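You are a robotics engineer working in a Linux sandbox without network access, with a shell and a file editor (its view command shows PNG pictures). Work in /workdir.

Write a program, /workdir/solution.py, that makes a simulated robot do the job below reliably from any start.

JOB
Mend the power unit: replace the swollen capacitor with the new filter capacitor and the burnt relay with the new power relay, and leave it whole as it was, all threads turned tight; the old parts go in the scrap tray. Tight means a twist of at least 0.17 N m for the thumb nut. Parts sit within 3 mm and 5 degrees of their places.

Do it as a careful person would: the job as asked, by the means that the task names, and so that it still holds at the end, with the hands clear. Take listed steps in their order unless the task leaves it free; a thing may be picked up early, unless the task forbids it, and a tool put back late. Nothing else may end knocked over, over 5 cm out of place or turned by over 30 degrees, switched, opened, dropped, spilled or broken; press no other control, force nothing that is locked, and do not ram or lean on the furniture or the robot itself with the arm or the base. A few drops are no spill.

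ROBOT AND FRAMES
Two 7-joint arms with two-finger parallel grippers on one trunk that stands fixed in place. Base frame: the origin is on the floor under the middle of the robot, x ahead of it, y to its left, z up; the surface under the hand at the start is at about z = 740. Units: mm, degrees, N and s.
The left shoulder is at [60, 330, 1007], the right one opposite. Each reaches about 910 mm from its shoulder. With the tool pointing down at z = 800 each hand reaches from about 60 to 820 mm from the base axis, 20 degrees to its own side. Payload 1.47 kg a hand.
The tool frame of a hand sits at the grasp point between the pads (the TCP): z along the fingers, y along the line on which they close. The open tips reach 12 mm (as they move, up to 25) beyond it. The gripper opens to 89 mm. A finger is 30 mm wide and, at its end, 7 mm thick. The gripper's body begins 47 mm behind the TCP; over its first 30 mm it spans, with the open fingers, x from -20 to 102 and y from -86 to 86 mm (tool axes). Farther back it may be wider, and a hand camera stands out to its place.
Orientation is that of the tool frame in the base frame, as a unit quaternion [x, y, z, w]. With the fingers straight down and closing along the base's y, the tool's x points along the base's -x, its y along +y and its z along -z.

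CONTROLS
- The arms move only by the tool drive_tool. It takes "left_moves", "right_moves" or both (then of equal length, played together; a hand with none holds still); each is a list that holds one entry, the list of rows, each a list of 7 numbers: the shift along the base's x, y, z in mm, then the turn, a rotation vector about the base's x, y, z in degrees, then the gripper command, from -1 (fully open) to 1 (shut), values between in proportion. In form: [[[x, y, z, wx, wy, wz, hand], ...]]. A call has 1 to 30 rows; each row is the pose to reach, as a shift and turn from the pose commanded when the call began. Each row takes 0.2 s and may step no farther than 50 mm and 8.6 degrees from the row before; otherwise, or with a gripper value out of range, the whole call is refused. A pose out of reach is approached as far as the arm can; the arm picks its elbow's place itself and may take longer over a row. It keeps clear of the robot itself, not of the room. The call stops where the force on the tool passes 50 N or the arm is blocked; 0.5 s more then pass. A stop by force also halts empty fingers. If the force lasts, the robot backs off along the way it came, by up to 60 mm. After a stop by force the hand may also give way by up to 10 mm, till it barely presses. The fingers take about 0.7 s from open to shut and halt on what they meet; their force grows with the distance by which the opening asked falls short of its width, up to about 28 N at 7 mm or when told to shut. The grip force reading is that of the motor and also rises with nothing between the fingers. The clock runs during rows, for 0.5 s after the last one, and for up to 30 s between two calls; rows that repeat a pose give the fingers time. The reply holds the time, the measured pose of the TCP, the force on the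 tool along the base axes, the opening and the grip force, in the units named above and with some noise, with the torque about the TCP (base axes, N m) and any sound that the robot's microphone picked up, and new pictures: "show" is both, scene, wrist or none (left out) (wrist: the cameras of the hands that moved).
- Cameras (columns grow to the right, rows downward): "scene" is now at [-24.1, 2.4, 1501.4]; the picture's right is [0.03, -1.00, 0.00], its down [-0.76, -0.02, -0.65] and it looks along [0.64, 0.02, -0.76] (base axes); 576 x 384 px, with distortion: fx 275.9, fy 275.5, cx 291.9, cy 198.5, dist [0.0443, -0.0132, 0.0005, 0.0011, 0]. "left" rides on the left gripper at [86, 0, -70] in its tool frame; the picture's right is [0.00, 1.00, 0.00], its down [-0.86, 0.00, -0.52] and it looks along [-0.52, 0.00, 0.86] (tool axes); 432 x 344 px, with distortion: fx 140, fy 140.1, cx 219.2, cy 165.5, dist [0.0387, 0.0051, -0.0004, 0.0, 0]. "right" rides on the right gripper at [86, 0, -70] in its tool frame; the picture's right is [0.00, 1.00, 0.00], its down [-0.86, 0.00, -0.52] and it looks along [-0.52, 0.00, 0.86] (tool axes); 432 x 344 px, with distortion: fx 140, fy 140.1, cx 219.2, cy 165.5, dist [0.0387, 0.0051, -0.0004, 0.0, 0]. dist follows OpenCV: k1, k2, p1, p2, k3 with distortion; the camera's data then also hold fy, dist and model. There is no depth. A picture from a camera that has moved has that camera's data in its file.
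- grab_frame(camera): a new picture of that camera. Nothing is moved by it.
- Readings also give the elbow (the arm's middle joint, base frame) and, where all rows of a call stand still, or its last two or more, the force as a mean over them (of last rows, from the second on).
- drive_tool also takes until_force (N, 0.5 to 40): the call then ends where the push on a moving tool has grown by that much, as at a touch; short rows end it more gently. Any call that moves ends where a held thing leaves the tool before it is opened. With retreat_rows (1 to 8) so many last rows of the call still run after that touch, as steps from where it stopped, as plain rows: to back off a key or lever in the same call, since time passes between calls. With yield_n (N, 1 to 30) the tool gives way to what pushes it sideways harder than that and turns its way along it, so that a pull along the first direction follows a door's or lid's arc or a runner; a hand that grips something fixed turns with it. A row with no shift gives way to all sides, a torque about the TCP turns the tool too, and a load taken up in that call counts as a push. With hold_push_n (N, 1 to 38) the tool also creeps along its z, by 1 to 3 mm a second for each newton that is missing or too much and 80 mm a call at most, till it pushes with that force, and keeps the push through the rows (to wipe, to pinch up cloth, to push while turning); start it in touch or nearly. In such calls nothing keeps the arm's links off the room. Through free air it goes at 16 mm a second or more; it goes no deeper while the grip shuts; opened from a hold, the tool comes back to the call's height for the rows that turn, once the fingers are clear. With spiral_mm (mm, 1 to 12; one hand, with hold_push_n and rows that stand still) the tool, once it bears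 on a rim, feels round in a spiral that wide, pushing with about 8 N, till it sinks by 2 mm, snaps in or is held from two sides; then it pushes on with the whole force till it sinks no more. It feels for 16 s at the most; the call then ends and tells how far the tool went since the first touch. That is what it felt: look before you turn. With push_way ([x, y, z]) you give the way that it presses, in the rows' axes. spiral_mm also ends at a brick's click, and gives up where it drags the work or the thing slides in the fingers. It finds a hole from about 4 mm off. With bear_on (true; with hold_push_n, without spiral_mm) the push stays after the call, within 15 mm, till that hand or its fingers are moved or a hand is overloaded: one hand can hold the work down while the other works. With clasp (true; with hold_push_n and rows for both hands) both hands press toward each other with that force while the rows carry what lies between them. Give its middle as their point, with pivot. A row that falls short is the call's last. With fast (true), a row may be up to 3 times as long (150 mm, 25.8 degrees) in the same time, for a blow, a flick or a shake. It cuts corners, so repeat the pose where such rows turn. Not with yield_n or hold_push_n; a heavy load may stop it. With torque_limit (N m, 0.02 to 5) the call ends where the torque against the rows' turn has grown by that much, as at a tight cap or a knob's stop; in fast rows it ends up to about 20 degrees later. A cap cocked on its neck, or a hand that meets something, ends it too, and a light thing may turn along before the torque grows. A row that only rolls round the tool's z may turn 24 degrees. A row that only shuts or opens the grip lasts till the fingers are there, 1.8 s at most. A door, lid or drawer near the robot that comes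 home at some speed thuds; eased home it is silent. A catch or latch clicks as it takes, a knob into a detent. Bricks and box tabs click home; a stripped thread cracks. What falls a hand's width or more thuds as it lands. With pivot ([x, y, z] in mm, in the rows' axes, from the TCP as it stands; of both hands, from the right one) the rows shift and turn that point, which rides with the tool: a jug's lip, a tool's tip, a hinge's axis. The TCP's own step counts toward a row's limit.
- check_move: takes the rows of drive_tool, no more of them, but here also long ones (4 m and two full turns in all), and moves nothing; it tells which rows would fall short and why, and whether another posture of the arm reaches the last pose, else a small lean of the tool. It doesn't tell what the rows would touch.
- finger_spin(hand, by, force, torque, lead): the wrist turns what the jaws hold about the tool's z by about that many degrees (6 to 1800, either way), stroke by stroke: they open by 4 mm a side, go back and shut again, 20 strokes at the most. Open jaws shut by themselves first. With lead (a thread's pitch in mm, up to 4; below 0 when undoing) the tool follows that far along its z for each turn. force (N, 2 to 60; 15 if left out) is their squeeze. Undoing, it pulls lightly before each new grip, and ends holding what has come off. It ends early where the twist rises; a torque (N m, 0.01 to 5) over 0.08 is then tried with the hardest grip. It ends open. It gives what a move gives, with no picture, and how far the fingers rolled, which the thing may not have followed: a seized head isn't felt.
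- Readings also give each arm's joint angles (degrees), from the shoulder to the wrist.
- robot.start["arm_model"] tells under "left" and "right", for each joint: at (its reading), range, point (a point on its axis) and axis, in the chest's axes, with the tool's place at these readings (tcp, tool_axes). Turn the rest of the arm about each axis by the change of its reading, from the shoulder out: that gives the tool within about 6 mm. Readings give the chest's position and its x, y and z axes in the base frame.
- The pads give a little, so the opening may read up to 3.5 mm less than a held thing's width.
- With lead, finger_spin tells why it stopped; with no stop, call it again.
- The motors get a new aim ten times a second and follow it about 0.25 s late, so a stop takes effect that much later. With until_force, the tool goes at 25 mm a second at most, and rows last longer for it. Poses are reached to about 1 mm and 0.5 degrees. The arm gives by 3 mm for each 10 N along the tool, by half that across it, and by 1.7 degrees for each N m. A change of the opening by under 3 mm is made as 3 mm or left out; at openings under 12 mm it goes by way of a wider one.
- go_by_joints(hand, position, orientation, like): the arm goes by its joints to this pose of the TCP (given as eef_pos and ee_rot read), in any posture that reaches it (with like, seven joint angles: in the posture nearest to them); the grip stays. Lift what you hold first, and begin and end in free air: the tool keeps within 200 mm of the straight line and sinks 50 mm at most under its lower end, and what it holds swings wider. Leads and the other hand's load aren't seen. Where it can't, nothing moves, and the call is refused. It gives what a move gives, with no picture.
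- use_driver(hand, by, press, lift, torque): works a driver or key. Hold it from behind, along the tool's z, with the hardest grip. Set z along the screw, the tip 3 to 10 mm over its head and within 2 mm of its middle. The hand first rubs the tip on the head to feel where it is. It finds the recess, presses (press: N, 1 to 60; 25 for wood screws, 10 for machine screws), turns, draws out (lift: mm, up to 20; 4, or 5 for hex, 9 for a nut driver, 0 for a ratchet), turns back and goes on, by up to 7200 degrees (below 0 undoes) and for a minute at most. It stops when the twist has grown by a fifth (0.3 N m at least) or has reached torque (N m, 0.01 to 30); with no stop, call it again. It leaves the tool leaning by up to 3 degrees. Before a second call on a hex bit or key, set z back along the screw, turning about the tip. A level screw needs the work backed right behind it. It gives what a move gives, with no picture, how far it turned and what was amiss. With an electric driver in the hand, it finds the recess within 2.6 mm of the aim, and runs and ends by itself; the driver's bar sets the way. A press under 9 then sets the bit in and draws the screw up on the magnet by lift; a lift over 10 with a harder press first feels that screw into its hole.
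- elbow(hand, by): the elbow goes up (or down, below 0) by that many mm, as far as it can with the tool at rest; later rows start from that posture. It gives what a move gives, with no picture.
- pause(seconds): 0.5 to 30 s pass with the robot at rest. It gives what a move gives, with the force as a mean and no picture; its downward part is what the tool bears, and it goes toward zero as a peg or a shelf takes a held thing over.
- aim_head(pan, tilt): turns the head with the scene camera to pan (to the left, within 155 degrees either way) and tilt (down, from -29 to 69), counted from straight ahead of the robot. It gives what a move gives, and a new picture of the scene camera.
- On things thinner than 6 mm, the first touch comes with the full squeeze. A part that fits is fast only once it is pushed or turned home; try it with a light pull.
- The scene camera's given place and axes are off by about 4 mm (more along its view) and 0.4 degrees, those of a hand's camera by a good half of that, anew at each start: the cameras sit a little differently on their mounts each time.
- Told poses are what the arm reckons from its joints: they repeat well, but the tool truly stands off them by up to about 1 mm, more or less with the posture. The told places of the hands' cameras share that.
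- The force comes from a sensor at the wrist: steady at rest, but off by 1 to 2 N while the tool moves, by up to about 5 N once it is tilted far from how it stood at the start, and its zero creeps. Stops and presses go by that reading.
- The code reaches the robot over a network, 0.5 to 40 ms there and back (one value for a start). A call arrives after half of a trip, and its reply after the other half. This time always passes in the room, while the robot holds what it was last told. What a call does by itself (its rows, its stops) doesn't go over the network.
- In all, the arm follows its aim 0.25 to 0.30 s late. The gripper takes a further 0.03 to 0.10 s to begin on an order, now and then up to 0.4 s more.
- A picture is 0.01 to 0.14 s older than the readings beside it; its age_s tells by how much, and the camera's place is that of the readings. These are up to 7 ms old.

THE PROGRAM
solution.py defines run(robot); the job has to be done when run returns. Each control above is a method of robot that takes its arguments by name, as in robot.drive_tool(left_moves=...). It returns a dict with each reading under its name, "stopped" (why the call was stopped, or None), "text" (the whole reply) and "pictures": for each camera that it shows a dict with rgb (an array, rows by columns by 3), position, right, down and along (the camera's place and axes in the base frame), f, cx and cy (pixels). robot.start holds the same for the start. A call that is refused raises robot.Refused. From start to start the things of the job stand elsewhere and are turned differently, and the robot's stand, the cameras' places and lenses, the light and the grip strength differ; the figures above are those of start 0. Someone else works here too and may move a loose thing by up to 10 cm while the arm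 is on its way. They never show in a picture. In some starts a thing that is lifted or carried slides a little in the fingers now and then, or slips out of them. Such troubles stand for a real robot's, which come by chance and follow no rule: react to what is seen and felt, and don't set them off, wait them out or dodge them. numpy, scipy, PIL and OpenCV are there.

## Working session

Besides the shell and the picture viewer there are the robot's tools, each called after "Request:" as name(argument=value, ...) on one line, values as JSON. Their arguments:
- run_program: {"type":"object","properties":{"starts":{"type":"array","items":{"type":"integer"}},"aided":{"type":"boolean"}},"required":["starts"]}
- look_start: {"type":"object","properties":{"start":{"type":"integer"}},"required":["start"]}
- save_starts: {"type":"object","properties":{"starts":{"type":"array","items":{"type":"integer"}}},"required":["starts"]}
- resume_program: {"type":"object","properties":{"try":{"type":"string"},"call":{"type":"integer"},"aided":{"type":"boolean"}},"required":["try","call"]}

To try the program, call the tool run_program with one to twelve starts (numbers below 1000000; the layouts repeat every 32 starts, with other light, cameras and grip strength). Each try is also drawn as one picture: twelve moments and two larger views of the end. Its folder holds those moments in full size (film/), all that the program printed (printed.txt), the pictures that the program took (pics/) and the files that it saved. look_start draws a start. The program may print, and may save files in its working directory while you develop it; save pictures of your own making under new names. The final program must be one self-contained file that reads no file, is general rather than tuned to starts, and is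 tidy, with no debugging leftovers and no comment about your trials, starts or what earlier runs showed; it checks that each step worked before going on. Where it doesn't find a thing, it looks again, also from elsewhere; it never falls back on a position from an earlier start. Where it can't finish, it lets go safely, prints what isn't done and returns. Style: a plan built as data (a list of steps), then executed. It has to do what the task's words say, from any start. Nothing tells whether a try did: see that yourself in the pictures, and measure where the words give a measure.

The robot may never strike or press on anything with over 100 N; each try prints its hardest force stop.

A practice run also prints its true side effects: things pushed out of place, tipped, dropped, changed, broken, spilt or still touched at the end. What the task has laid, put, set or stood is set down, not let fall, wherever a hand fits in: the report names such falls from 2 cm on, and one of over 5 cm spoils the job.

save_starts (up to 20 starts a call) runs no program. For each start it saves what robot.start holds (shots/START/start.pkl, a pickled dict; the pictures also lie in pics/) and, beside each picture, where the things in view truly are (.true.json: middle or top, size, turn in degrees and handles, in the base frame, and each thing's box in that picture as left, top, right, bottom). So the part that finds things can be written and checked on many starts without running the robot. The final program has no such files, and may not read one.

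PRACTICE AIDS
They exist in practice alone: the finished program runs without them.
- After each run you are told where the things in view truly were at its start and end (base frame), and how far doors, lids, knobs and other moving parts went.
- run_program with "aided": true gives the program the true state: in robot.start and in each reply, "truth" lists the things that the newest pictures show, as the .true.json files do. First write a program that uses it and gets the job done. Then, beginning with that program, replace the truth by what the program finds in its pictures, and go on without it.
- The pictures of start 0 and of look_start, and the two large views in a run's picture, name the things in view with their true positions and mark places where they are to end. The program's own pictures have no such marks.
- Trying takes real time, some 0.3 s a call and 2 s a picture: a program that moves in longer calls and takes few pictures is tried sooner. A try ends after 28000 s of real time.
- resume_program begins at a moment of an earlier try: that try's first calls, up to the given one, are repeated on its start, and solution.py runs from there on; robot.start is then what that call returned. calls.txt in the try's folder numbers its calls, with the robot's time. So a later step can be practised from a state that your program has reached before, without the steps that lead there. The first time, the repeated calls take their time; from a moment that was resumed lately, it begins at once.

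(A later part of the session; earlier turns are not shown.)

```bash
cd /workdir; cat dev/src/30_arm.py
```

```text
# ---------------------------------------------------------------- moving an arm

# Low things that aren't looked for, such as the spares holder, count as a layer on the table.
LOW_CLUTTER, CLUTTER = 10.0, 18.0
SWAYS = (8, 3, 0)


class Arm:
    """One arm: its latest readings, and moves that keep it clear of the room."""

    LINK_MARGIN = 18.0

    def __init__(self, rig, side):
        self.rig, self.side = rig, side
        self.chain = Chain(rig.reply, side)
        self.aim = self.pose
        self.command = -1.0
        self.held = None
        self.mounts = []

    def _reading(self, name):
        return self.rig.reply[f"{self.side}_{name}"]

    @property
    def pose(self):
        pose = shift(*self._reading("eef_pos"))
        pose[:3, :3] = Rot.from_quat(self._reading("ee_rot")).as_matrix()
        return pose

    @property
    def joints(self):
        return np.array(self._reading("joint angles"))

    @property
    def width(self):
        return self._reading("width")

    @property
    def force(self):
        return np.array(self.rig.reply.get(f"{self.side}_mean force", self._reading("force")))

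    @property
    def torque(self):
        return np.array(self._reading("ft_torque"))

    @property
    def other(self):
        return self.rig.left if self.side == "right" else self.rig.right

    @property
    def parked(self):
        return apart(self.aim, self.rig.home(self)) < 1

    def view_of(self, picture):
        """The view of a picture just taken. Pictures with the open, empty hand also tell how the camera sits."""
        if self.width > OPEN - 3 and len(self.mounts) < 6:
            self.mounts.append(find_mount(picture, self.width))
        mounts, shares = map(np.array, zip(*self.mounts))
        return View(picture, self.pose, self.width, np.average(mounts, 0, (shares + 0.01) ** 8)).without_hand()

    def look(self):
        self.rest(1)
        return self.view_of(self.rig.robot.grab_frame(camera=self.side)["pictures"][self.side])

    def move(self, *goals, step=30.0, hold=0, **options):
        """Go straight from pose to pose. Tells why the move was stopped, or None."""
        poses = [pose for a, b in zip((self.aim,) + goals, goals) for pose in poses_between(a, b, step, 7.5)]
        while poses:
            now, poses = poses[:24], poses[24:]
            rows = [[*(pose - self.aim)[:3, 3], *rotvec(pose @ inv(self.aim)), self.command] for pose in now]
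            rows += rows[-1:] * (0 if poses else hold)
            stopped = self.rig.call("drive_tool", **{self.side + "_moves": [np.array(rows).tolist()]}, **options)
            if stopped and "row's line" in stopped:
                way = (now[-1] - self.aim)[:3, 3]
                share = np.clip((self.pose - self.aim)[:3, 3] @ way / max(way @ way, 1e-9), 0, 1)
                self.aim = shift(*way * share) @ self.aim
            elif stopped or any("out of reach" in key for key in self.rig.reply):
                self.aim = self.pose
                stopped = stopped or "out of reach"
            else:
                self.aim = at_height(now[-1], self.pose[2, 3]) if "hold_push_n" in options else now[-1]
            if stopped:
                return stopped
        return None

    def go(self, goal, step=30.0, hold=0):
        """A straight move through free air."""
        self._check(self.move(goal, step=step, hold=hold))

    def _check(self, stopped):
        self.rig.check_holds()
        if stopped:
            raise Slipped(f"the {self.side} hand was stopped: {stopped}")

    def feel(self, goal, force=4.0, step=5.0):
        """Go toward a pose till something is touched. Tells how many mm of the way were left."""
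        stopped = self.move(goal, step=step, until_force=force)
        self._check(stopped and "force on the tool changed" not in stopped and stopped)
        return float(np.linalg.norm((goal - self.pose)[:3, 3])) if stopped else 0.0

    def rest(self, rows=3):
        """Stand still for a moment, which gives the force as a mean."""
        self.move(self.aim, hold=rows - 1)

    def steady_force(self):
        self.rest()
        return self.force

    def open(self, width=OPEN):
        self.command = float(np.clip(1 - 2 * width / OPEN, -1, 1))
        for rows in (1, 3):
            if abs(self.width - width) > 2.5:
                self.rest(rows)
        if self.held:
            self.held.seen, self.held.holder, self.held = self.held.pose, None, None

    def shut(self):
        self.command = 1.0
        self.move(self.aim)
        self.rest(2)
        return self.width

    def hold(self, piece, pose=None, purpose="use"):
        """Note that the piece, at this pose, is now in this hand, where the fingers have centred it."""
        piece.up = piece.tipped(self.pose) if purpose == "tip" else piece.top if pose is None else UP
        middle = piece.bounds[0].pose
        grip = inv(self.pose) @ (piece.pose if pose is None else pose) @ middle
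        grip = aligning(grip[:3, :3] @ piece.face_toward(grip[1, :3]), (0, 1, 0)) @ grip
        grip[1, 3] = 0
        piece.grip, piece.holder, piece.purpose, self.held = grip @ inv(middle), self, purpose, piece
        piece.fitted, piece.fell, piece.close_views = False, False, []

    def grips(self, piece):
        return -4.5 < self.width - piece.width < 4

    def spin(self, **options):
        stopped = self.rig.call("finger_spin", hand=self.side, **options)
        self.aim = self.pose
        self.command = 1.0 if self._reading("gripper_force") > 8 else 1 - 2 * self.width / OPEN
        return stopped or ""

    def balls(self, width=None):
        """Balls in the tool frame that cover the hand and what it holds."""
        balls = hand_balls(self.width if width is None else width)
        if not self.held:
            return balls
        pose, half = self.held.bounds[0]
        filling = itertools.product(*(np.linspace(6 - reach, reach - 6, int(reach / 9) + 1) for reach in half))
        points = np.vstack([carry(pose, list(filling)), [(0, y, 6 - self.held.pins) for y in (-5, 5)]])
        return np.vstack([balls, np.c_[carry(self.held.grip, points), np.full(len(points), 7)]])

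    def hand_gap(self, poses, boxes, width=None):
        """How far the hand stays from the boxes at these tool poses."""
        balls = self.balls(width)
        return (distance_to(boxes, np.array([carry(pose, balls[:, :3]) for pose in poses])) - balls[:, 3]).min()

    def above(self, pose):
        """The lowest pose straight above this one in which the hand and its load are clear of the things."""
        boxes, poses = self.rig.obstacles(floor=LOW_CLUTTER), [raised(pose, up) for up in range(0, 120, 4)]
        return next((each for each in poses if self.hand_gap([each], boxes) > 8), poses[-1])

    def _padded_balls(self, postures, width=None):
        """The middles and radii of balls that cover the arm, with a margin, and the hand with its load."""
        middles, radii = self.chain.balls(postures, self.balls(width))
        return middles, radii + self.LINK_MARGIN * (np.arange(len(radii)) < LINKS)

    def _gaps(self, paths, boxes, width=None, shun_other=True):
        """How far the links and the hand stay from the boxes and the other arm, for each posture of these paths."""
        middles, radii = self._padded_balls(paths.reshape(-1, 7), width)
        gaps = np.minimum(distance_to(boxes, middles), self.other.distance(middles) if shun_other else 1e4) - radii
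        return np.minimum.reduceat(gaps, [0, LINKS], 1).reshape(*paths.shape[:2], 2)

    def distance(self, points):
        """How far these points are from this arm as it stands, less a margin."""
        middles, radii = self.chain.balls(self.joints, self.balls())
        between = cdist(points.reshape(-1, 3), middles[0, radii > 5.8]) - radii[radii > 5.8]
        return between.min(-1).reshape(points.shape[:-1]) - 8

    def _merits(self, firsts, poses, width=None):
        """How well each posture for the first pose suits straight moves through the others."""
        way = [pose for a, b in zip(poses, poses[1:]) for pose in poses_between(a, b, 25, 10)]
        paths = self.chain.follow(firsts, [poses[0]] + way)
        middles, radii = self._padded_balls(paths.reshape(-1, 7))
        gap = distance_to(self.rig.obstacles(floor=0), middles[:, :LINKS]) - radii[:LINKS]
        gap = np.minimum(gap.reshape(len(paths), -1).min(1),
                         self._gaps(paths, self.rig.room(), width, self.other.parked).min((1, 2)))
        play, bend = self.chain.play(paths).min(1), paths[..., 3].min(1)
        merit = (np.minimum(gap, 30) + np.minimum(play, 25) + 0.6 * np.minimum(np.abs(paths[..., 5]).min(1), 25)
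                 + np.minimum(bend, 55) - 0.25 * np.abs(firsts[:, 2])
                 - 0.08 * np.abs(firsts[:, 4]) - 0.02 * np.abs(firsts - self.joints).sum(1))
        return np.where((gap > 0) & (play > 7) & (bend > 35), merit, -np.inf)

    def postures_for(self, poses, width=None):
        """Postures for the first pose from which the others can be reached in straight moves, best first."""
        firsts = self.chain.postures(poses[0], self.joints)
        merits = self._merits(firsts, poses, width) if len(firsts) else np.zeros(0)
        order = np.argsort(-merits)[:np.isfinite(merits).sum()]
        return firsts[order], merits[order]

    def reaches(self, *poses, width=None):
        return len(self.postures_for(poses, width)[0]) > 0

    def fits(self, poses, margin, width=None, floor=0.0):
        """Whether the hand has room at these poses, and the arm can go straight from one to the next."""
        boxes = self.rig.room() + self.rig.obstacles(floor=floor)
        return self.hand_gap(poses, boxes, width) > margin and self.reaches(*poses, width=width)

    def leads_through(self, *poses):
        """Whether straight moves lead through these poses from the posture that the arm has now."""
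        return bool(np.isfinite(self._merits(self.joints[None], [self.aim, *poses])[0]))

    def _free(self, paths, boxes):
        """Which paths of postures keep away from the boxes and the other arm, as far as their ends allow."""
        gaps, along = self._gaps(paths, boxes), np.linspace(0, 1, paths.shape[1])[:, None]
        needed = np.minimum(gaps[:, :1] - 2 + 15 * along, gaps[:, -1:] - 2 + 15 * (1 - along))
        needed = np.minimum(needed, (-8, 5) if self.held else (8, 12))
        return (gaps >= needed).all((1, 2)) & (gaps[:, -1] > -8).all(1)

    def _route(self, goal, boxes):
        """Postures that lead to the goal posture without coming near anything, or None."""
        start, halfway = self.joints, (self.joints + goal) / 2

        def paths(vias, count):
            return np.concatenate([np.linspace(start, vias, count), np.linspace(vias, goal, count)]).swapaxes(0, 1)

        for spread in (0, 8, 16, 28, 40):
            vias = halfway + spread * self.rig.random.normal(size=(60 if spread else 1, 7))
            vias = vias[self._free(paths(vias, 10), boxes) & (self.chain.play(vias) > 3)]
            for via in sorted(vias, key=lambda each: np.linalg.norm(each - halfway)):
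                if self._free(paths(via[None], 60), boxes)[0]:
                    return [via, goal] if spread else [goal]
        return None

    def _kept_low(self, postures, boxes, sway):
        """Bend the way through these postures so that the load stays low and far from the table's edges.

        That is where a fall does least harm. The way sways aside by so many steps at most.
        Gives the postures of the bent way, and its poses.
        """
        stations = np.clip(np.arange(-4, len(postures) + 4), 0, len(postures) - 1)
        postures = postures[stations]
        poses, (balls, radii) = self.chain.forward(postures)[0], self._padded_balls(postures)
        middles = (poses @ self.held.grip @ self.held.bounds[0].pose)[:, :3, 3]
        course = np.linspace(middles[0], middles[-1], stations[-1] + 1)[stations]
        wrists = poses[:, :3, 3] - 290 * poses[:, :3, 2] - self.chain.points[0]
        stretch = max(*np.linalg.norm(wrists[[0, -1]], axis=1), 690)
        across = unit_vector(np.cross(UP, course[-1] - course[0] + (0, 1e-3, 0)))
        offsets = np.array([14 * out * across + 10 * up * UP for out in range(-sway, sway + 1) for up in range(-7, 11)])
        steps = cdist(offsets, offsets)
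        steps, home = np.where(steps < 18, np.hypot(steps, 12), np.inf), np.abs(offsets).sum(1).argmin()
        total, came = np.where(np.arange(len(offsets)) == home, 0, np.inf), []
        for station in range(1, len(stations)):
            spots = course[station] + offsets
            risk = np.maximum(spots[:, 2] - TABLE, 1) * (1 + (140 / np.maximum(self.rig.inland(spots), 20)) ** 2)
            options = total + steps * risk[:, None]
            came.append(options.argmin(1))
            total, shifts = options.min(1), spots - middles[station]
            live = np.isfinite(total) & (spots[:, 2] > TABLE)
            outer = balls[station, 5:] + shifts[live, None]
            gaps = (np.minimum(distance_to(boxes, outer), self.other.distance(outer)) - radii[5:]).min(1)
            excess = np.linalg.norm(wrists[station] + shifts[live], axis=1) - stretch
            total[live] += 300 * (np.maximum(12 - gaps, 0) ** 2 + np.maximum(excess, 0) ** 2)
            total[~live] = np.inf
        nodes = [home]
        for before in reversed(came):
            nodes.insert(0, before[nodes[0]])
        bends = offsets[nodes]
        bends[1:-1] = (bends[:-2] + 2 * bends[1:-1] + bends[2:]) / 4
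        poses[:, :3, 3] += course + bends - middles
        return self.chain.follow(postures, [poses] * 4)[:, -1], list(poses)

    def _low_route(self, goal, boxes, sway):
        """Postures that lead to the goal posture while the load stays low, or None."""
        postures, _ = self._kept_low(np.linspace(self.joints, goal, 25), boxes, sway)
        for stride in (4, 2):
            route = postures[::stride]
            path = np.vstack([np.linspace(a, b, 4) for a, b in zip(route, route[1:])])
            if self.chain.play(route[1:]).min() > 3 and self._free(path[None], boxes)[0]:
                return list(route[1:])
        return None

    def _direct_way(self, poses, winding, boxes, least):
        """Poses that lead to the first of these by plain moves and end in a posture of at least this merit, or None.

        On top of the shortest turn, the hand rolls by the winding on its way.
        """
        way = [self.aim] + poses_between(self.aim, poses[0], 15, 6, 60 if winding else 1)
        way = [pose @ turn(z=roll) for pose, roll in zip(way, np.linspace(0, winding, len(way)))]
        path = self.chain.follow(self.joints, way)
        if self.chain.play(path).min() < 6 or not self._merits(path[:, -1], poses) > least:
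            return None
        if not self.held or len(way) == 2:
            return poses[:1] if self._free(path, boxes)[0] else None
        for sway in SWAYS:
            way = self._kept_low(path[0, ::2 if winding else 1], boxes, sway)[1][1:-1] + poses[:1]
            bent = self.chain.follow(self.joints, [self.aim] + way)
            if self.chain.play(bent).min() > 6 and self._free(bent, boxes) and self._merits(bent[:, -1], poses) > least:
                return way
        return None

    def travel(self, pose, then=(), onward=()):
        """Go to a pose in free air, in a posture that suits the straight moves then to come and, if it can, onward."""
        poses = [pose, *then, *onward] if onward and self.reaches(pose, *then, *onward) else [pose, *then]
        boxes = self.rig.room() + self.rig.obstacles(floor=LOW_CLUTTER if self.held else CLUTTER)
        for _ in range(3):
            goals, merits = self.postures_for(poses)
            least = max(merits, default=-1e3) - (60 if self.held else 14)
            ways = (self._direct_way(poses, winding, boxes, least) for winding in (0, 360, -360)[:3 if self.held else 1])
            way = next(filter(None, ways), None)
            if way:
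                return self._check(self.move(*way, step=40))
            routes = itertools.chain((self._low_route(goal, boxes, sway) for goal in goals[:12:3] for sway in SWAYS
                                      if self.held),
                                     (self._route(goal, boxes) for goal in goals[:8]))
            route = next(filter(None, routes), None)
            if route and self._follow(route, pose):
                return None
        raise Slipped(f"the {self.side} arm has no free way to {np.round(pose[:3, 3])}")

    def _follow(self, route, end):
        """Go through the postures of a route in short legs. Tells whether the robot took them all."""
        for target in route:
            start = self.joints
            legs = int(np.ceil(np.max(np.abs(target - start) / [25, 20, 30, 25, 60, 40, 120]) + 1e-6))
            for leg in range(1, legs + 1):
                posture = start + (target - start) * leg / legs
                pose = end if leg == legs and target is route[-1] else self.chain.forward(posture)[0][0]
                try:
                    stopped = self.rig.call("go_by_joints", hand=self.side, position=pose[:3, 3].tolist(),
                                            orientation=Rot.from_matrix(pose[:3, :3]).as_quat().tolist(),
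                                            like=posture.tolist())
                except self.rig.robot.Refused:
                    return False
                self.aim = self.pose if stopped else pose
                self._check(stopped)
        return True
```

```bash
cd /workdir; cat dev/src/40_rig.py; cat dev/dbg.py dev/quick.py dev/resume.py dev/x2.py dev/lg.sh dev/build.sh
```

```text
# ---------------------------------------------------------------- knowing where things are

ON_THE_LEVEL = (3, 3, 0.6, 0.3, 0.3, 5)
ASKEW = (3, 3, 3, 7, 7, 3)
FOUND = 0.75


class Rig:
    """The robot, and what it knows of the things on the table."""

    def __init__(self, robot):
        self.robot, self.reply = robot, robot.start
        self.left, self.right = Arm(self, "left"), Arm(self, "right")
        self.random = np.random.default_rng(0)
        self.table, self.overview, self.taken, self.scrap = None, [], [], np.zeros((0, 3))
        self.unit = unit = Thing("power unit", UNIT, "yellow", 40, UNIT.solids + SOCKET_BLOCKS)
        self.tray = Thing("scrap tray", TRAY, "red", 100, yaws=range(0, 180, 15))
        self.poster = Thing("poster", POSTER, "not table", 100, yaws=range(-40, 41, 10))
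        capacitor = dict(extent=(30, 30, 36), unit=unit, home=shift(31, 0, 37), depth=22, pins=PINS, is_round=True)
        relay = dict(extent=(26, 26, 30), unit=unit, home=shift(-31, 0, 37), depth=22, pins=PINS)
        self.pieces = {piece.name: piece for piece in (
            Piece("thumb nut", NUT, "brass", (22, 22, 13), unit, shift(z=83), True, 11, is_round=True),
            Piece("guard", GUARD, "grey", (116, 56, 56), unit, shift(z=BASE_TOP), True, 24),
            Piece("swollen capacitor", OLD_CAPACITOR, "brown", fitted=True, **capacitor),
            Piece("burnt relay", OLD_RELAY, "brown", fitted=True, **relay),
            Piece("filter capacitor", CAPACITOR, "blue", fitted=False, **capacitor),
            Piece("power relay", RELAY, "orange", fitted=False, **relay))}
        self.things = [unit, self.tray, self.poster, *self.pieces.values()]

    def call(self, name, **arguments):
        self.reply = getattr(self.robot, name)(**arguments)
        return self.reply["stopped"]

    def check_holds(self):
        for arm in (self.left, self.right):
            piece = arm.held
            if piece and not arm.grips(piece):
                piece.recalled, piece.fell = piece.pose, True
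                piece.seen, piece.holder, arm.held = None, None, None
                raise Slipped(f"the {piece.name} slipped out of the {arm.side} hand")

    def room(self):
        """Boxes for the wall on the table's left, the bench on its right and the poster at its back."""
        (front, _), (right, left) = self.table
        poster = self.poster.boxes() or [box(LEVEL, (front + 380, front + 700), (right, left), (0, 1010))]
        return poster + [box(LEVEL, (-1000, 1500), (left + 40, left + 500), (0, 2200)),
                         box(LEVEL, (front - 220, 1500), (right - 1000, right - 50), (0, 855))]

    def obstacles(self, but=None, floor=CLUTTER):
        """Boxes for the table, with so much clutter on it, and for all that stands there."""
        return [box(LEVEL, *self.table, (TABLE - 40, TABLE + floor))] + [
            each for thing in self.things if thing is not but and not thing.holder for each in thing.boxes()]

    def _settle(self, thing, pose, views, rough=True):
        """Fit a level thing to the views from a rough or a nearly right pose. Gives the pose and a score of up to 2."""
        frame = inv(thing.pose if thing is self.unit and thing.pose is not None else pose)
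        others = [each for other in self.things if other is not thing for each in other.boxes(frame)]
        shape = thing.shape + Shape([], [], [], others)
        if rough:
            pose = seek(shape, pose, views, ON_THE_LEVEL, rounds=6)[0]
        if thing.shape is CAPACITOR:
            rolled = pose @ np.array([turn(z=angle) for angle in range(0, 360, 8)])
            rolled = rolled[likeness(shape, rolled, views).argmax()]
            shape, pose = thing.shape + Shape([], [], [], others).placed(inv(rolled) @ pose), rolled
        pose, share = snap(shape, pose, views, ON_THE_LEVEL)
        return pose, share + likeness(shape, pose, views)[0]

    def _masked(self, views, things, above=0.0):
        """The views without what these things hide, as far as they stand out over that level."""
        hulls = [corners(each) for thing in things for each in thing.boxes()]
        return [view.without([hull for hull in hulls if hull[:, 2].max() > above + 1
                              and (carry(inv(view.pose), hull)[:, 2] > 15).all()]) for view in views]

    def _surfaces(self, thing):
        """Where a thing may rest: ranges of x and y, and a level."""
        x, y = self.table
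        yield (self.unit.middle[0] + 80, x[1]) if thing is self.poster else x, y, TABLE
        if thing.fell:
            is_scrap = thing.pins and not thing.is_new
            for support in [self.unit, self.pieces["guard"]] + [self.tray] * (not is_scrap):
                if support is not thing and support.pose is not None:
                    x, y, z = corners(support.boxes()[0]).T
                    yield (x.min(), x.max()), (y.min(), y.max()), z.max()

    def spot(self, thing, views, near=None):
        """Look for a thing in these views, everywhere or near a point. Tells whether it is there."""
        is_piece, tries = isinstance(thing, Piece), []
        others = [other for other in self.things if other is not thing]
        views = self._masked(views, [other for other in others if other.holder])
        rivals = [other for other in others if not other.fitted or thing is not self.unit]
        rests = thing.rests if thing.fell or (is_piece and thing.pins) else thing.rests[:1]
        for x, y, level in self._surfaces(thing):
            if near is not None:
                x, y = (np.clip((at - 135, at + 135), *ends) for at, ends in zip(near, (x, y)))
            tries += search(thing, rests, self._masked(views, rivals, level), x, y, level)
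        if thing.fell:
            tries += [raised(thing.place, by) for by in (0, 6)]
        fits = [self._settle(thing, pose, views) for pose in tries]
        if thing.pose is not None:
            thing.recalled = thing.pose
            last = thing.pose if is_piece else flat(*thing.pose[:2, 3], yaw=heading(thing.pose[:3, 0]))
            fits += [self._settle(thing, shift(x, y) @ last, views, False) for x, y in circle(2, 5)]
            fits += [self._settle(thing, pose, views) for pose in thing.look_alikes(last)]
            fits += [self._settle(thing, trace(thing.shape, last, views, (5, 5, 0, 0, 0, 3)), views, False)]
        pose, score = max(fits, key=lambda fit: fit[1], default=(None, 0.0))
        if score <= FOUND:
            thing.seen = None
            return False
        if thing is self.pieces["guard"] and pose[:3, 0] @ thing.recalled[:3, 0] < 0:
            pose = pose @ turn(z=180)
        thing.seen = pose
        if thing.fell and pose[2, 2] > 0.95 and np.linalg.norm((pose - thing.place)[:3, 3] * (1, 1, 0.4)) < 6:
            thing.fitted = True
        return True

    def refine_by_sockets(self, view):
        """Correct the unit's place by its empty sockets alone."""
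        views = self._masked([view], [piece for piece in self.pieces.values() if piece.holder or piece.fitted])
        pose, share = snap(SOCKETS + Shape([], [], [], UNIT.solids), self.unit.pose, views, (1.5, 1.5, 0, 0, 0, 0))
        if share > 0.6:
            self.unit.seen = pose

    def regrip(self, arm, view):
        """Measure how the piece sits in the hand, where it may have slid."""
        piece = arm.held
        piece.grip = inv(arm.pose) @ self.held_pose(piece, view)

    def held_pose(self, piece, *views):
        """The pose of a held piece, which may have slid or tipped. Views from the other hand come second."""
        across = 0.4 if len(views) == 1 else 1.5
        return trace(piece.shape, piece.pose, views, (5, across, 5, 0.6, 7, 0.6), piece.holder.pose)

    def on_table(self, x, y, z=0.0):
        """The point that lies so far from the middle of the table's front edge."""
        (front, _), sides = self.table
        return np.array([front + x, np.mean(sides) + y, TABLE + z])

    def inland(self, points):
        """How far these points are from the nearest edge of the table."""
        low, high = np.array(self.table).T
        return np.minimum(points[..., :2] - low, high - points[..., :2]).min(-1)

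    def home(self, arm):
        """The pose in which a hand is out of the way and overlooks the table."""
        return over(*self.on_table(0, 200 if arm is self.left else -330, 320))

    def park(self, arm):
        if not arm.held and arm.width < OPEN - 3:
            arm.open()
        if not arm.parked:
            arm.travel(self.home(arm))

    def overviews(self):
        """Views of the whole table: first from where the hands park, then from elsewhere."""
        for arm in (self.right, self.left):
            self.park(arm)
        self.overview = [self.left.look(), self.right.look()]
        yield self.overview
        for forward, outward, yaw in ((150, -120, 0), (200, 0, 50), (280, -100, -50), (-60, -100, 0)):
            for arm, side in ((self.left, 1), (self.right, -1)):
                pose = shift(forward, side * outward, -20) @ self.home(arm) @ turn(z=side * yaw)
                if arm.hand_gap([pose], self.room()) > 15 and arm.reaches(pose):
                    arm.travel(pose)
                    yield [arm.look()]
                    self.park(arm)

    def look_at(self, arm, point, distance, yaws=range(0, 360, 45)):
        """Go and take a picture of a point from close by. Gives the view, or None if the hand can't get there."""
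        boxes, poses = self.room() + self.obstacles(), []
        for lean in (0, LEAN):
            above = shift(*point) @ turn(y=-lean) @ shift(z=distance)
            poses += sorted((above @ over(0, 0, 0, yaw) @ shift(x=back) for back in (0, 50) for yaw in yaws),
                            key=lambda pose: np.linalg.norm(rotvec(pose @ inv(arm.aim))) + 2 * apart(pose, above))
        for pose in poses:
            if arm.hand_gap([pose], boxes) > 12 and arm.reaches(pose):
                self.park(arm.other)
                if not arm.held:
                    arm.open()
                arm.travel(pose)
                return arm.look()
        return None

    def _close_views(self, x, y):
        """Views of a spot on the table from opposite sides."""
        for yaws in ((0, 45, -45), (180, 135, -135), (90, -90)):
            arms = (self.left, self.right) if y > self.unit.middle[1] - 150 else (self.right, self.left)
            view = next(filter(None, (self.look_at(arm, (x, y, TABLE), 180, yaws) for arm in arms)), None)
            if view:
                yield [view]

    def find(self, thing):
        """Make sure that the thing's place is known. Look where it last was, then everywhere, then round the unit."""
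        if thing is not self.unit:
            self.find(self.unit)
        if thing.pose is not None:
            return
        searches = [self.overviews()]
        if thing is not self.unit and thing.recalled is not None:
            searches = [self._close_views(*thing.recalled[:2, 3]), *searches, self._close_views(*self.unit.middle[:2])]
        if not any(self.spot(thing, views) for views in itertools.chain(*searches)):
            raise Failed(f"the {thing.name} is nowhere to be seen")

    def measure(self, thing, view):
        """Measure a thing's pose in a close view. Tells how far off it was."""
        before = thing.middle
        if not self.spot(thing, [view], before):
            raise Slipped(f"the {thing.name} isn't where it was")
        off = float(np.linalg.norm(thing.middle - before))
        if isinstance(thing, Piece) and (thing.is_new or thing.fell) and not thing.fitted:
            thing.close_views = thing.close_views[-1:] * (off < 15) + [view]
            thing.seen = trace(thing.shape, thing.seen, thing.close_views, ASKEW)
        return off

    def inspect(self, arm, thing, distance=125.0):
        """Go and measure a thing from close by. Gives the view, or None if the hand can't get there."""
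        self.find(thing)
        view = self.look_at(arm, thing.middle, distance)
        if view:
            self.measure(thing, view)
        return view

    def free_poses(self, piece, wish, yaws):
        """Poses in which the piece would rest on bare table with room round it, the most wished for first."""
        (front, back), (right, left) = self.table
        points, found = grid((front + 10, back), (right + 10, left - 10), TABLE, 5), []
        bare = np.max([view.shows("table", points) for view in self.overview], 0) > 0.1
        bare &= distance_to(self.obstacles(piece, floor=-30) + self.room() + self.taken, points + 8 * UP) > 8
        middle, half = piece.bounds[0]
        for rank, yaw in enumerate(yaws):
            pose, footprint = piece.resting(0, 0, TABLE, yaw), np.zeros((45, 45), np.uint8)
            outline = corners(Box(pose @ middle, np.maximum(half + 14, 40)))[:, 1::-1] / 5 + 22
            cv2.fillConvexPoly(footprint, cv2.convexHull(outline.round().astype(np.int32)), 1)
            roomy = cv2.erode(bare.astype(np.uint8), footprint, borderType=cv2.BORDER_CONSTANT, borderValue=0)
            spare = 5 * cv2.distanceTransform(roomy, cv2.DIST_L2, 3)[::3, ::3]
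            found += [(np.linalg.norm(spot - wish) + 15 * rank - 6 * min(extra, 30), shift(*spot) @ pose)
                      for spot, extra in zip(points[::3, ::3, :2][spare > 0], spare[spare > 0])]
        return [pose for _, pose in sorted(found, key=lambda each: each[0])]




# ================= DEV LOGGING =================
import pickle, time, traceback, sys, builtins
_log = open("log.txt", "w", buffering=1)
def print(*a, **k):
    builtins.print(*a, file=_log)
    if isinstance(a[0], str) and not a[0].startswith(("[", " ", "=")): builtins.print(*a)
np.set_printoptions(precision=1, suppress=True, linewidth=200)
_D = dict(n=0, calls=0, truth={}, fits=[])
_NAMES = {"guard": "vented guard"}
def _t(rig): return "[%d %.0fs]" % (_D["calls"], rig.reply["time_s"])
_call = Rig.call
def _call2(s, name, **kw):
    try: r = _call(s, name, **kw); _D["calls"] += 1
    except s.robot.Refused as e:
        print(_t(s), "REFUSED", name, e, getattr(s, kw.get("hand", "left")).joints, {k: np.array(v) for k, v in kw.items() if k != "hand"}); raise
    a = s.left if kw.get("hand") == "left" or "left_moves" in kw else s.right
    if "path" in _D and a.held: _D["path"].append(a.held.middle)
    ex = {k: v for k, v in s.reply.items() if 'joints allow' not in k and not k.startswith(('left_', 'right_', 'hardest', 'stops so', 'chest', 'head', 'time', 'text', 'pictures', 'truth', 'stopped', 'arm_model'))}
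    if ex or (r and 'force on the tool changed' not in r and 'torque grew' not in r): print(_t(s), name, str(ex)[:150], str(r)[:110], 'z %.1f w %.1f' % (a.pose[2, 3], a.width))
    return r
Rig.call = _call2
def _slim(rig): return {k: v for k, v in rig.reply.items() if k not in ("pictures", "text")}
def _state(rig):
    return dict(reply=_slim(rig), table=rig.table, scrap=rig.scrap, taken=[tuple(b) for b in rig.taken], calls=_D["calls"],
                things={t.name: (t.seen, t.fitted, t.holder and t.holder.side, getattr(t, "grip", None)) for t in rig.things},
                more={t.name: {k: getattr(t, k, None) for k in ("recalled", "fell", "purpose", "up")} for t in rig.things},
                arms={a.side: (a.aim, a.command, a.mounts) for a in (rig.left, rig.right)}, overview=[getattr(v, "raw", None) for v in rig.overview], n=_D["n"], start=_D["start"])
_wd = withdraw
def withdraw(arm):
    if arm.side == "right": pickle.dump(_state(arm.rig), open("trouble%03d.pkl" % _D["calls"], "wb"))
    _wd(arm)
def _look(s):
    s.rest(1)
    rep = s.rig.robot.grab_frame(camera=s.side); _D["calls"] += 1
    _D["truth"] = {t['name']: t for t in rep.get('truth', [])}; _D["n"] += 1
    n = len(s.mounts); v = s.view_of(rep["pictures"][s.side]); v.n = _D["n"]; v.raw = (rep["pictures"][s.side], v.tool, v.width, inv(v.tool) @ v.pose)
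    if len(s.mounts) > n: print("   mount", s.side, (inv(NOMINAL_MOUNT) @ s.mounts[-1][0])[:3, 3], "%.2f" % s.mounts[-1][1])
    pickle.dump(dict(reply=_slim(s.rig), pic=rep["pictures"][s.side], truth=_D["truth"], tool=s.pose, w=s.width, side=s.side, mount=inv(v.tool) @ v.pose, table=s.rig.table, call=_D["calls"],
                     state={t.name: (t.pose, t.fitted, t.holder and t.holder.side) for t in s.rig.things}, other=s.other.pose, full=dict(_state(s.rig), overview=None)), open("v%03d.pkl" % v.n, "wb"))
    return v
Arm.look = _look
def _err(thing, pose, axes=LEVEL):
    t = _D["truth"].get(_NAMES.get(thing.name, thing.name))
    if pose is None: return "none"
    c = carry(pose, (0, 0, (thing.length - thing.pins) / 2) if isinstance(thing, Piece) else (0, 0, 45 if 'unit' in thing.name else 11))
    lies = abs(pose[2, 2]) < 0.7
    yaw = heading(-pose[:3, 2]) if lies else heading(pose[:3, 0]) - 90 * ('tray' not in thing.name)
    out = "at %s yaw %.1f tilt %.0f" % (c, yaw, np.degrees(np.arccos(np.clip(pose[2, 2], -1, 1))))
    if t: out += " ERR %s yaw %.1f (tilt %s)" % ((c - t['centre']) @ axes[:3, :3], wrap(yaw - t['yaw']), t['tilt'])
    return out
_settle = Rig._settle
def _settle2(s, thing, pose, views, *a, **k):
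    r = _settle(s, thing, pose, views, *a, **k); _D["fits"].append(round(float(r[1]), 2)); return r
Rig._settle = _settle2
_spot = Rig.spot
def _spot2(s, thing, views, *a, **k):
    _D["fits"] = []; t = time.process_time(); r = _spot(s, thing, views, *a, **k)
    print(_t(s), "v%d" % getattr(views[-1], 'n', 0), "spot", thing.name, _err(thing, thing.seen), sorted(_D["fits"])[::-1][:3], "%.1fs" % (time.process_time() - t))
    pickle.dump((thing.name, thing.seen), open("f%03d_%s.pkl" % (getattr(views[-1], 'n', 0), thing.name[:7].replace(' ', '_')), "wb")); return r
Rig.spot = _spot2
_held = Rig.held_pose
def _held2(s, piece, *views):
    r = _held(s, piece, *views); ax = piece.holder.pose; view = views[-1]
    print(_t(s), "v%d" % view.n, "held", piece.name, "moved", (carry(r, piece.shape.middle) - carry(piece.pose, piece.shape.middle)) @ ax[:3, :3], rotvec(r @ inv(piece.pose)) @ ax[:3, :3], "ERR" + _err(piece, r, ax).partition("ERR")[2])
    pickle.dump((piece.name, r), open("f%03d_%s.pkl" % (view.n, piece.name[:7].replace(' ', '_')), "wb")); return r
Rig.held_pose = _held2
_rk = read_key
def read_key(rig, part, views):
    g = part.grip; r = _rk(rig, part, views); print("   key", r, "%.1f" % rotvec(inv(g) @ part.grip)[2]); return r
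def _srep(s, what):
    p = inv(s.piece.place) @ s.piece.pose; t = [t for t in s.arm.rig.reply.get("truth", []) if t["name"] == _NAMES.get(s.piece.name, s.piece.name)]
    print("  ", _t(s.arm.rig), what, "xyh", p[:3, 3], "rot", rotvec(p), "F", s.arm.force - s.zero, "T", np.round(1000 * (s.arm.torque - s.slack)), t and (t[0]["centre"], t[0]["yaw"], t[0]["tilt"]))
_tc = Seating.touch
def _tc2(s, o):
    r = _tc(s, o); _srep(s, "touch %s" % np.array(o, float)); return r
Seating.touch = _tc2
_sw = Seating.sweep
def _sw2(s, o):
    r = _sw(s, o); _srep(s, "sweep %s -> %s" % (o, r and round(r, 1))); return r
Seating.sweep = _sw2
_tn = Seating.turned
def _tn2(s, by):
    if sys._getframe(1).f_code.co_name == "plug": _srep(s, "push")
    return _tn(s, by)
Seating.turned = _tn2
_rs = Rig.refine_by_sockets
def _rs2(s, v):
    u = s.unit.pose; _rs(s, v); print("   sockets", (s.unit.pose - u)[:3, 3])
Rig.refine_by_sockets = _rs2
_lg = Seating.let_go
def _lg2(s):
    _srep(s, "let go"); _lg(s)
Seating.let_go = _lg2
_shut = Arm.shut
def _shut2(s):
    r = _shut(s); print(_t(s.rig), "shut", s.side, r, "grip", s._reading("gripper_force"), s.force); return r
Arm.shut = _shut2
_co = carry_out
def carry_out(rig, step):
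    pickle.dump(_state(rig), open("step%02d.pkl" % PLAN.index(step), "wb"))
    t = time.time(); print("==", step.what, _t(rig)); _co(rig, step); print("   real %.0fs" % (time.time() - t))
_tv = Arm.travel
def _tv2(s, *a, **k):
    _D["path"] = []; c = _D["calls"]
    try: _tv(s, *a, **k)
    finally:
        P = np.array(_D.pop("path"))
        if len(P) and _D["calls"] - c > 1: print("   carried in", _D["calls"] - c, "calls: least x over edge %.0f, top %.0f" % (P[:, 0].min() - s.rig.table[0][0], P[:, 2].max() - TABLE))
Arm.travel = _tv2
_pu = pick_up
def pick_up(rig, arm, piece, purposes):
    _pu(rig, arm, piece, purposes); print("   pick", arm.side, piece.holder and (piece.purpose, rotvec(inv(arm.aim) @ FINGERS_DOWN)))
_fl = Arm.feel
def _fl2(s, *a, **k):
    r = _fl(s, *a, **k)
    if sys._getframe(1).f_code.co_name != "touch" and r: print("   feel", sys._getframe(1).f_code.co_name, "short %.1f" % r)
    return r
Arm.feel = _fl2
_ms = Rig.measure
def _ms2(s, thing, view):
    r = _ms(s, thing, view)
    if getattr(thing, "close_views", None): print("   traced", _err(thing, thing.seen))
    return r
Rig.measure = _ms2
_mv = Arm.move
def _mv2(s, *g, **k):
    t0 = s.torque; r = _mv(s, *g, **k)
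    if "torque_limit" in k and "hold_push_n" not in k: print("   tight test", r and r[:60], t0 * 1000, s.torque * 1000)
    return r
Arm.move = _mv2
_thg = tray_has_gained
def tray_has_gained(rig, arm):
    n = len(rig.scrap); r = _thg(rig, arm); print("   tray", n, len(rig.scrap), r); return r
_run = run
def run(robot):
    _D["start"] = {k: v for k, v in robot.start.items() if k != "pictures"}
    try: _run(robot)
    except Exception: print(traceback.format_exc())

_spin = Arm.spin
def _spin2(s, **o):
    if o["by"] < 0 and not _D.get("spun"):
        _D["spun"] = 1; w = s.width; op = 1 - 2 * 34 / OPEN; k = s.side + "_moves"
        room = s.rig.reply[s.side + " joints allow a turn about the tool's z of"]; lo, hi = max(min(room) + 20, -156), min(max(room) - 20, 156)
        print("   room", room)
        def rows(a, b, z0, z1, g):
            n = int(np.ceil(abs(b - a) / 23.5)); return [(a + (b - a) * i / n, z0 + (z1 - z0) * i / n, g) for i in range(1, n + 1)] + [(b, z1, g)]
        def play(rs, a0, z0):
            r = s.rig.call("drive_tool", **{k: [[[0, 0, z - z0, 0, 0, float(wrap(-(a - a0))), g] for a, z, g in rs]]})
            if r: print("   quick stop", r)
        play([(0, 0, op)] + rows(0, hi, 0, 0, op), 0, 0); z = 0; n = int(1700 // (hi - lo))
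        for i in range(n):
            dz = (hi - lo) / 360
            play([(hi, z, 1)] + rows(hi, lo, z, z + dz, 1), hi, z); z += dz
            play([(lo, z, op)] + rows(lo, hi if i < n - 1 else 0, z, z, op), lo, z)
        s.aim = s.pose; s.command = op
    return _spin(s, **o)
Arm.spin = _spin2
def tighten(arm, nut):
    arm.spin(by=150, lead=1)

def resumed(robot, path):
    st = pickle.load(open("/workdir/runs/" + path, "rb"))
    if "full" in st: st = st["full"]
    _D.update(start=st["start"], calls=st["calls"], n=st["n"])
    class Stub: start = st["start"]
    g = Rig(Stub); g.robot, g.reply = robot, st["reply"]
    g.table = st['table']; g.scrap = st['scrap']; g.taken = [Box(*b) for b in st['taken']]
    for t in g.things:
        t.seen, t.fitted, h, t.grip = st['things'][t.name]
        t.__dict__.update(st.get("more", {}).get(t.name, dict(purpose="use")))
        if h: t.holder = getattr(g, h); t.holder.held = t
    for a in (g.left, g.right): a.aim, a.command, a.mounts = st['arms'][a.side]
    for raw in st["overview"] or []:
        v = View(*raw).without_hand(); v.raw = raw; g.overview.append(v)
    return g
def truth(rig, name, what=""):
    t = [t for t in rig.reply.get("truth", []) if t["name"] == name]
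    print("   T", _t(rig), what, t and (t[0]["centre"], t[0]["yaw"], t[0]["tilt"]), "L", rig.left.force, rig.left.width, "R", rig.right.force, rig.right.width)
def go_on(robot, path, first, last=None):
    g = resumed(robot, path)
    global Rig
    PLAN_ALL = list(PLAN)
    for step in PLAN_ALL[first:last]:
        try: carry_out(g, step)
        except Failed as trouble:
            print(f"Can't {step.what}: {trouble}."); break
def roll_of(rig, part, what=""):
    t = [t for t in rig.reply.get("truth", []) if t["name"] == part.name]
    if not t: return print("   no truth", what)
    t = t[0]; P = part.pose; rs = np.arange(-40, 40, .2); h = np.array([heading(-(P @ turn(z=r))[:3, 1]) for r in rs]); k = np.abs(wrap(h - t["yaw"])).argmin()
    print("   R", _t(rig), what, "roll %.1f" % rs[k], "tilt %.1f/%d" % (np.degrees(np.arccos(np.clip(P[2, 2], -1, 1))), t["tilt"]), (t["centre"] - carry(P, (0, 0, (part.length - part.pins) / 2))) @ P[:3, :3], "g", P[2, :3], "w", part.holder.width)

def drop_series(rig, arm, part):
    for h, dip in _SERIES[part.is_round]:
        try:
            fetch(rig, arm, part)
            level = turn(x=180) @ aligning(-part.grip[:3, 2], (1, 0, 0))
            level = shift(*-carry(level @ part.grip, part.bounds[0].pose[:3, 3])) @ level
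            tool = shift(*rig.on_table(105, -20, h + 20)) @ turn(z=90) @ turn(y=dip) @ level
            arm.travel(raised(tool, 60), [tool]); arm.go(tool); before = part.middle
        except Slipped as t:
            print("   slipped", t); withdraw(arm); continue
        arm.command = -0.3; rig.call("drive_tool", left_moves=[[[0, 0, 0, 0, 0, 0, -0.3]] * 12]); heard = rig.reply.get("heard")
        rig.right.look(); t = _D["truth"].get(part.name)
        print("   DROP", part.name, h, dip, heard, t and (np.array(t["centre"]) - before, t["tilt"]))
        try: rig.check_holds()
        except Slipped: withdraw(arm)
_SERIES = {True: [(10, 0), (25, 20), (25, 0), (50, 30), (50, 10), (100, 20)], False: [(25, 20), (50, 30), (50, 10), (100, 20), (140, 20)]}
PLAN[1:] = [Step("cap", drop_series, "left", "filter capacitor", False), Step("relay", drop_series, "left", "power relay", False)]
#!/bin/bash
# usage: lg.sh RUN [extra grep -v pattern]
for r in /workdir/runs/$1*; do echo "#### $r"; grep -v "mount\| push \|real \|${2:-zzzz}" $r/log.txt | sed 's/filter capacitor/cap/; s/power //; s/the commanded pose.*one//; s/ (tilt \([0-9]*\))/ t\1/; s/  */ /g' | cut -c1-190; done
#!/bin/bash
cd /workdir; cat dev/src/*.py "$@" > solution.py; python3 -c "import ast;ast.parse(open('solution.py').read())"
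```

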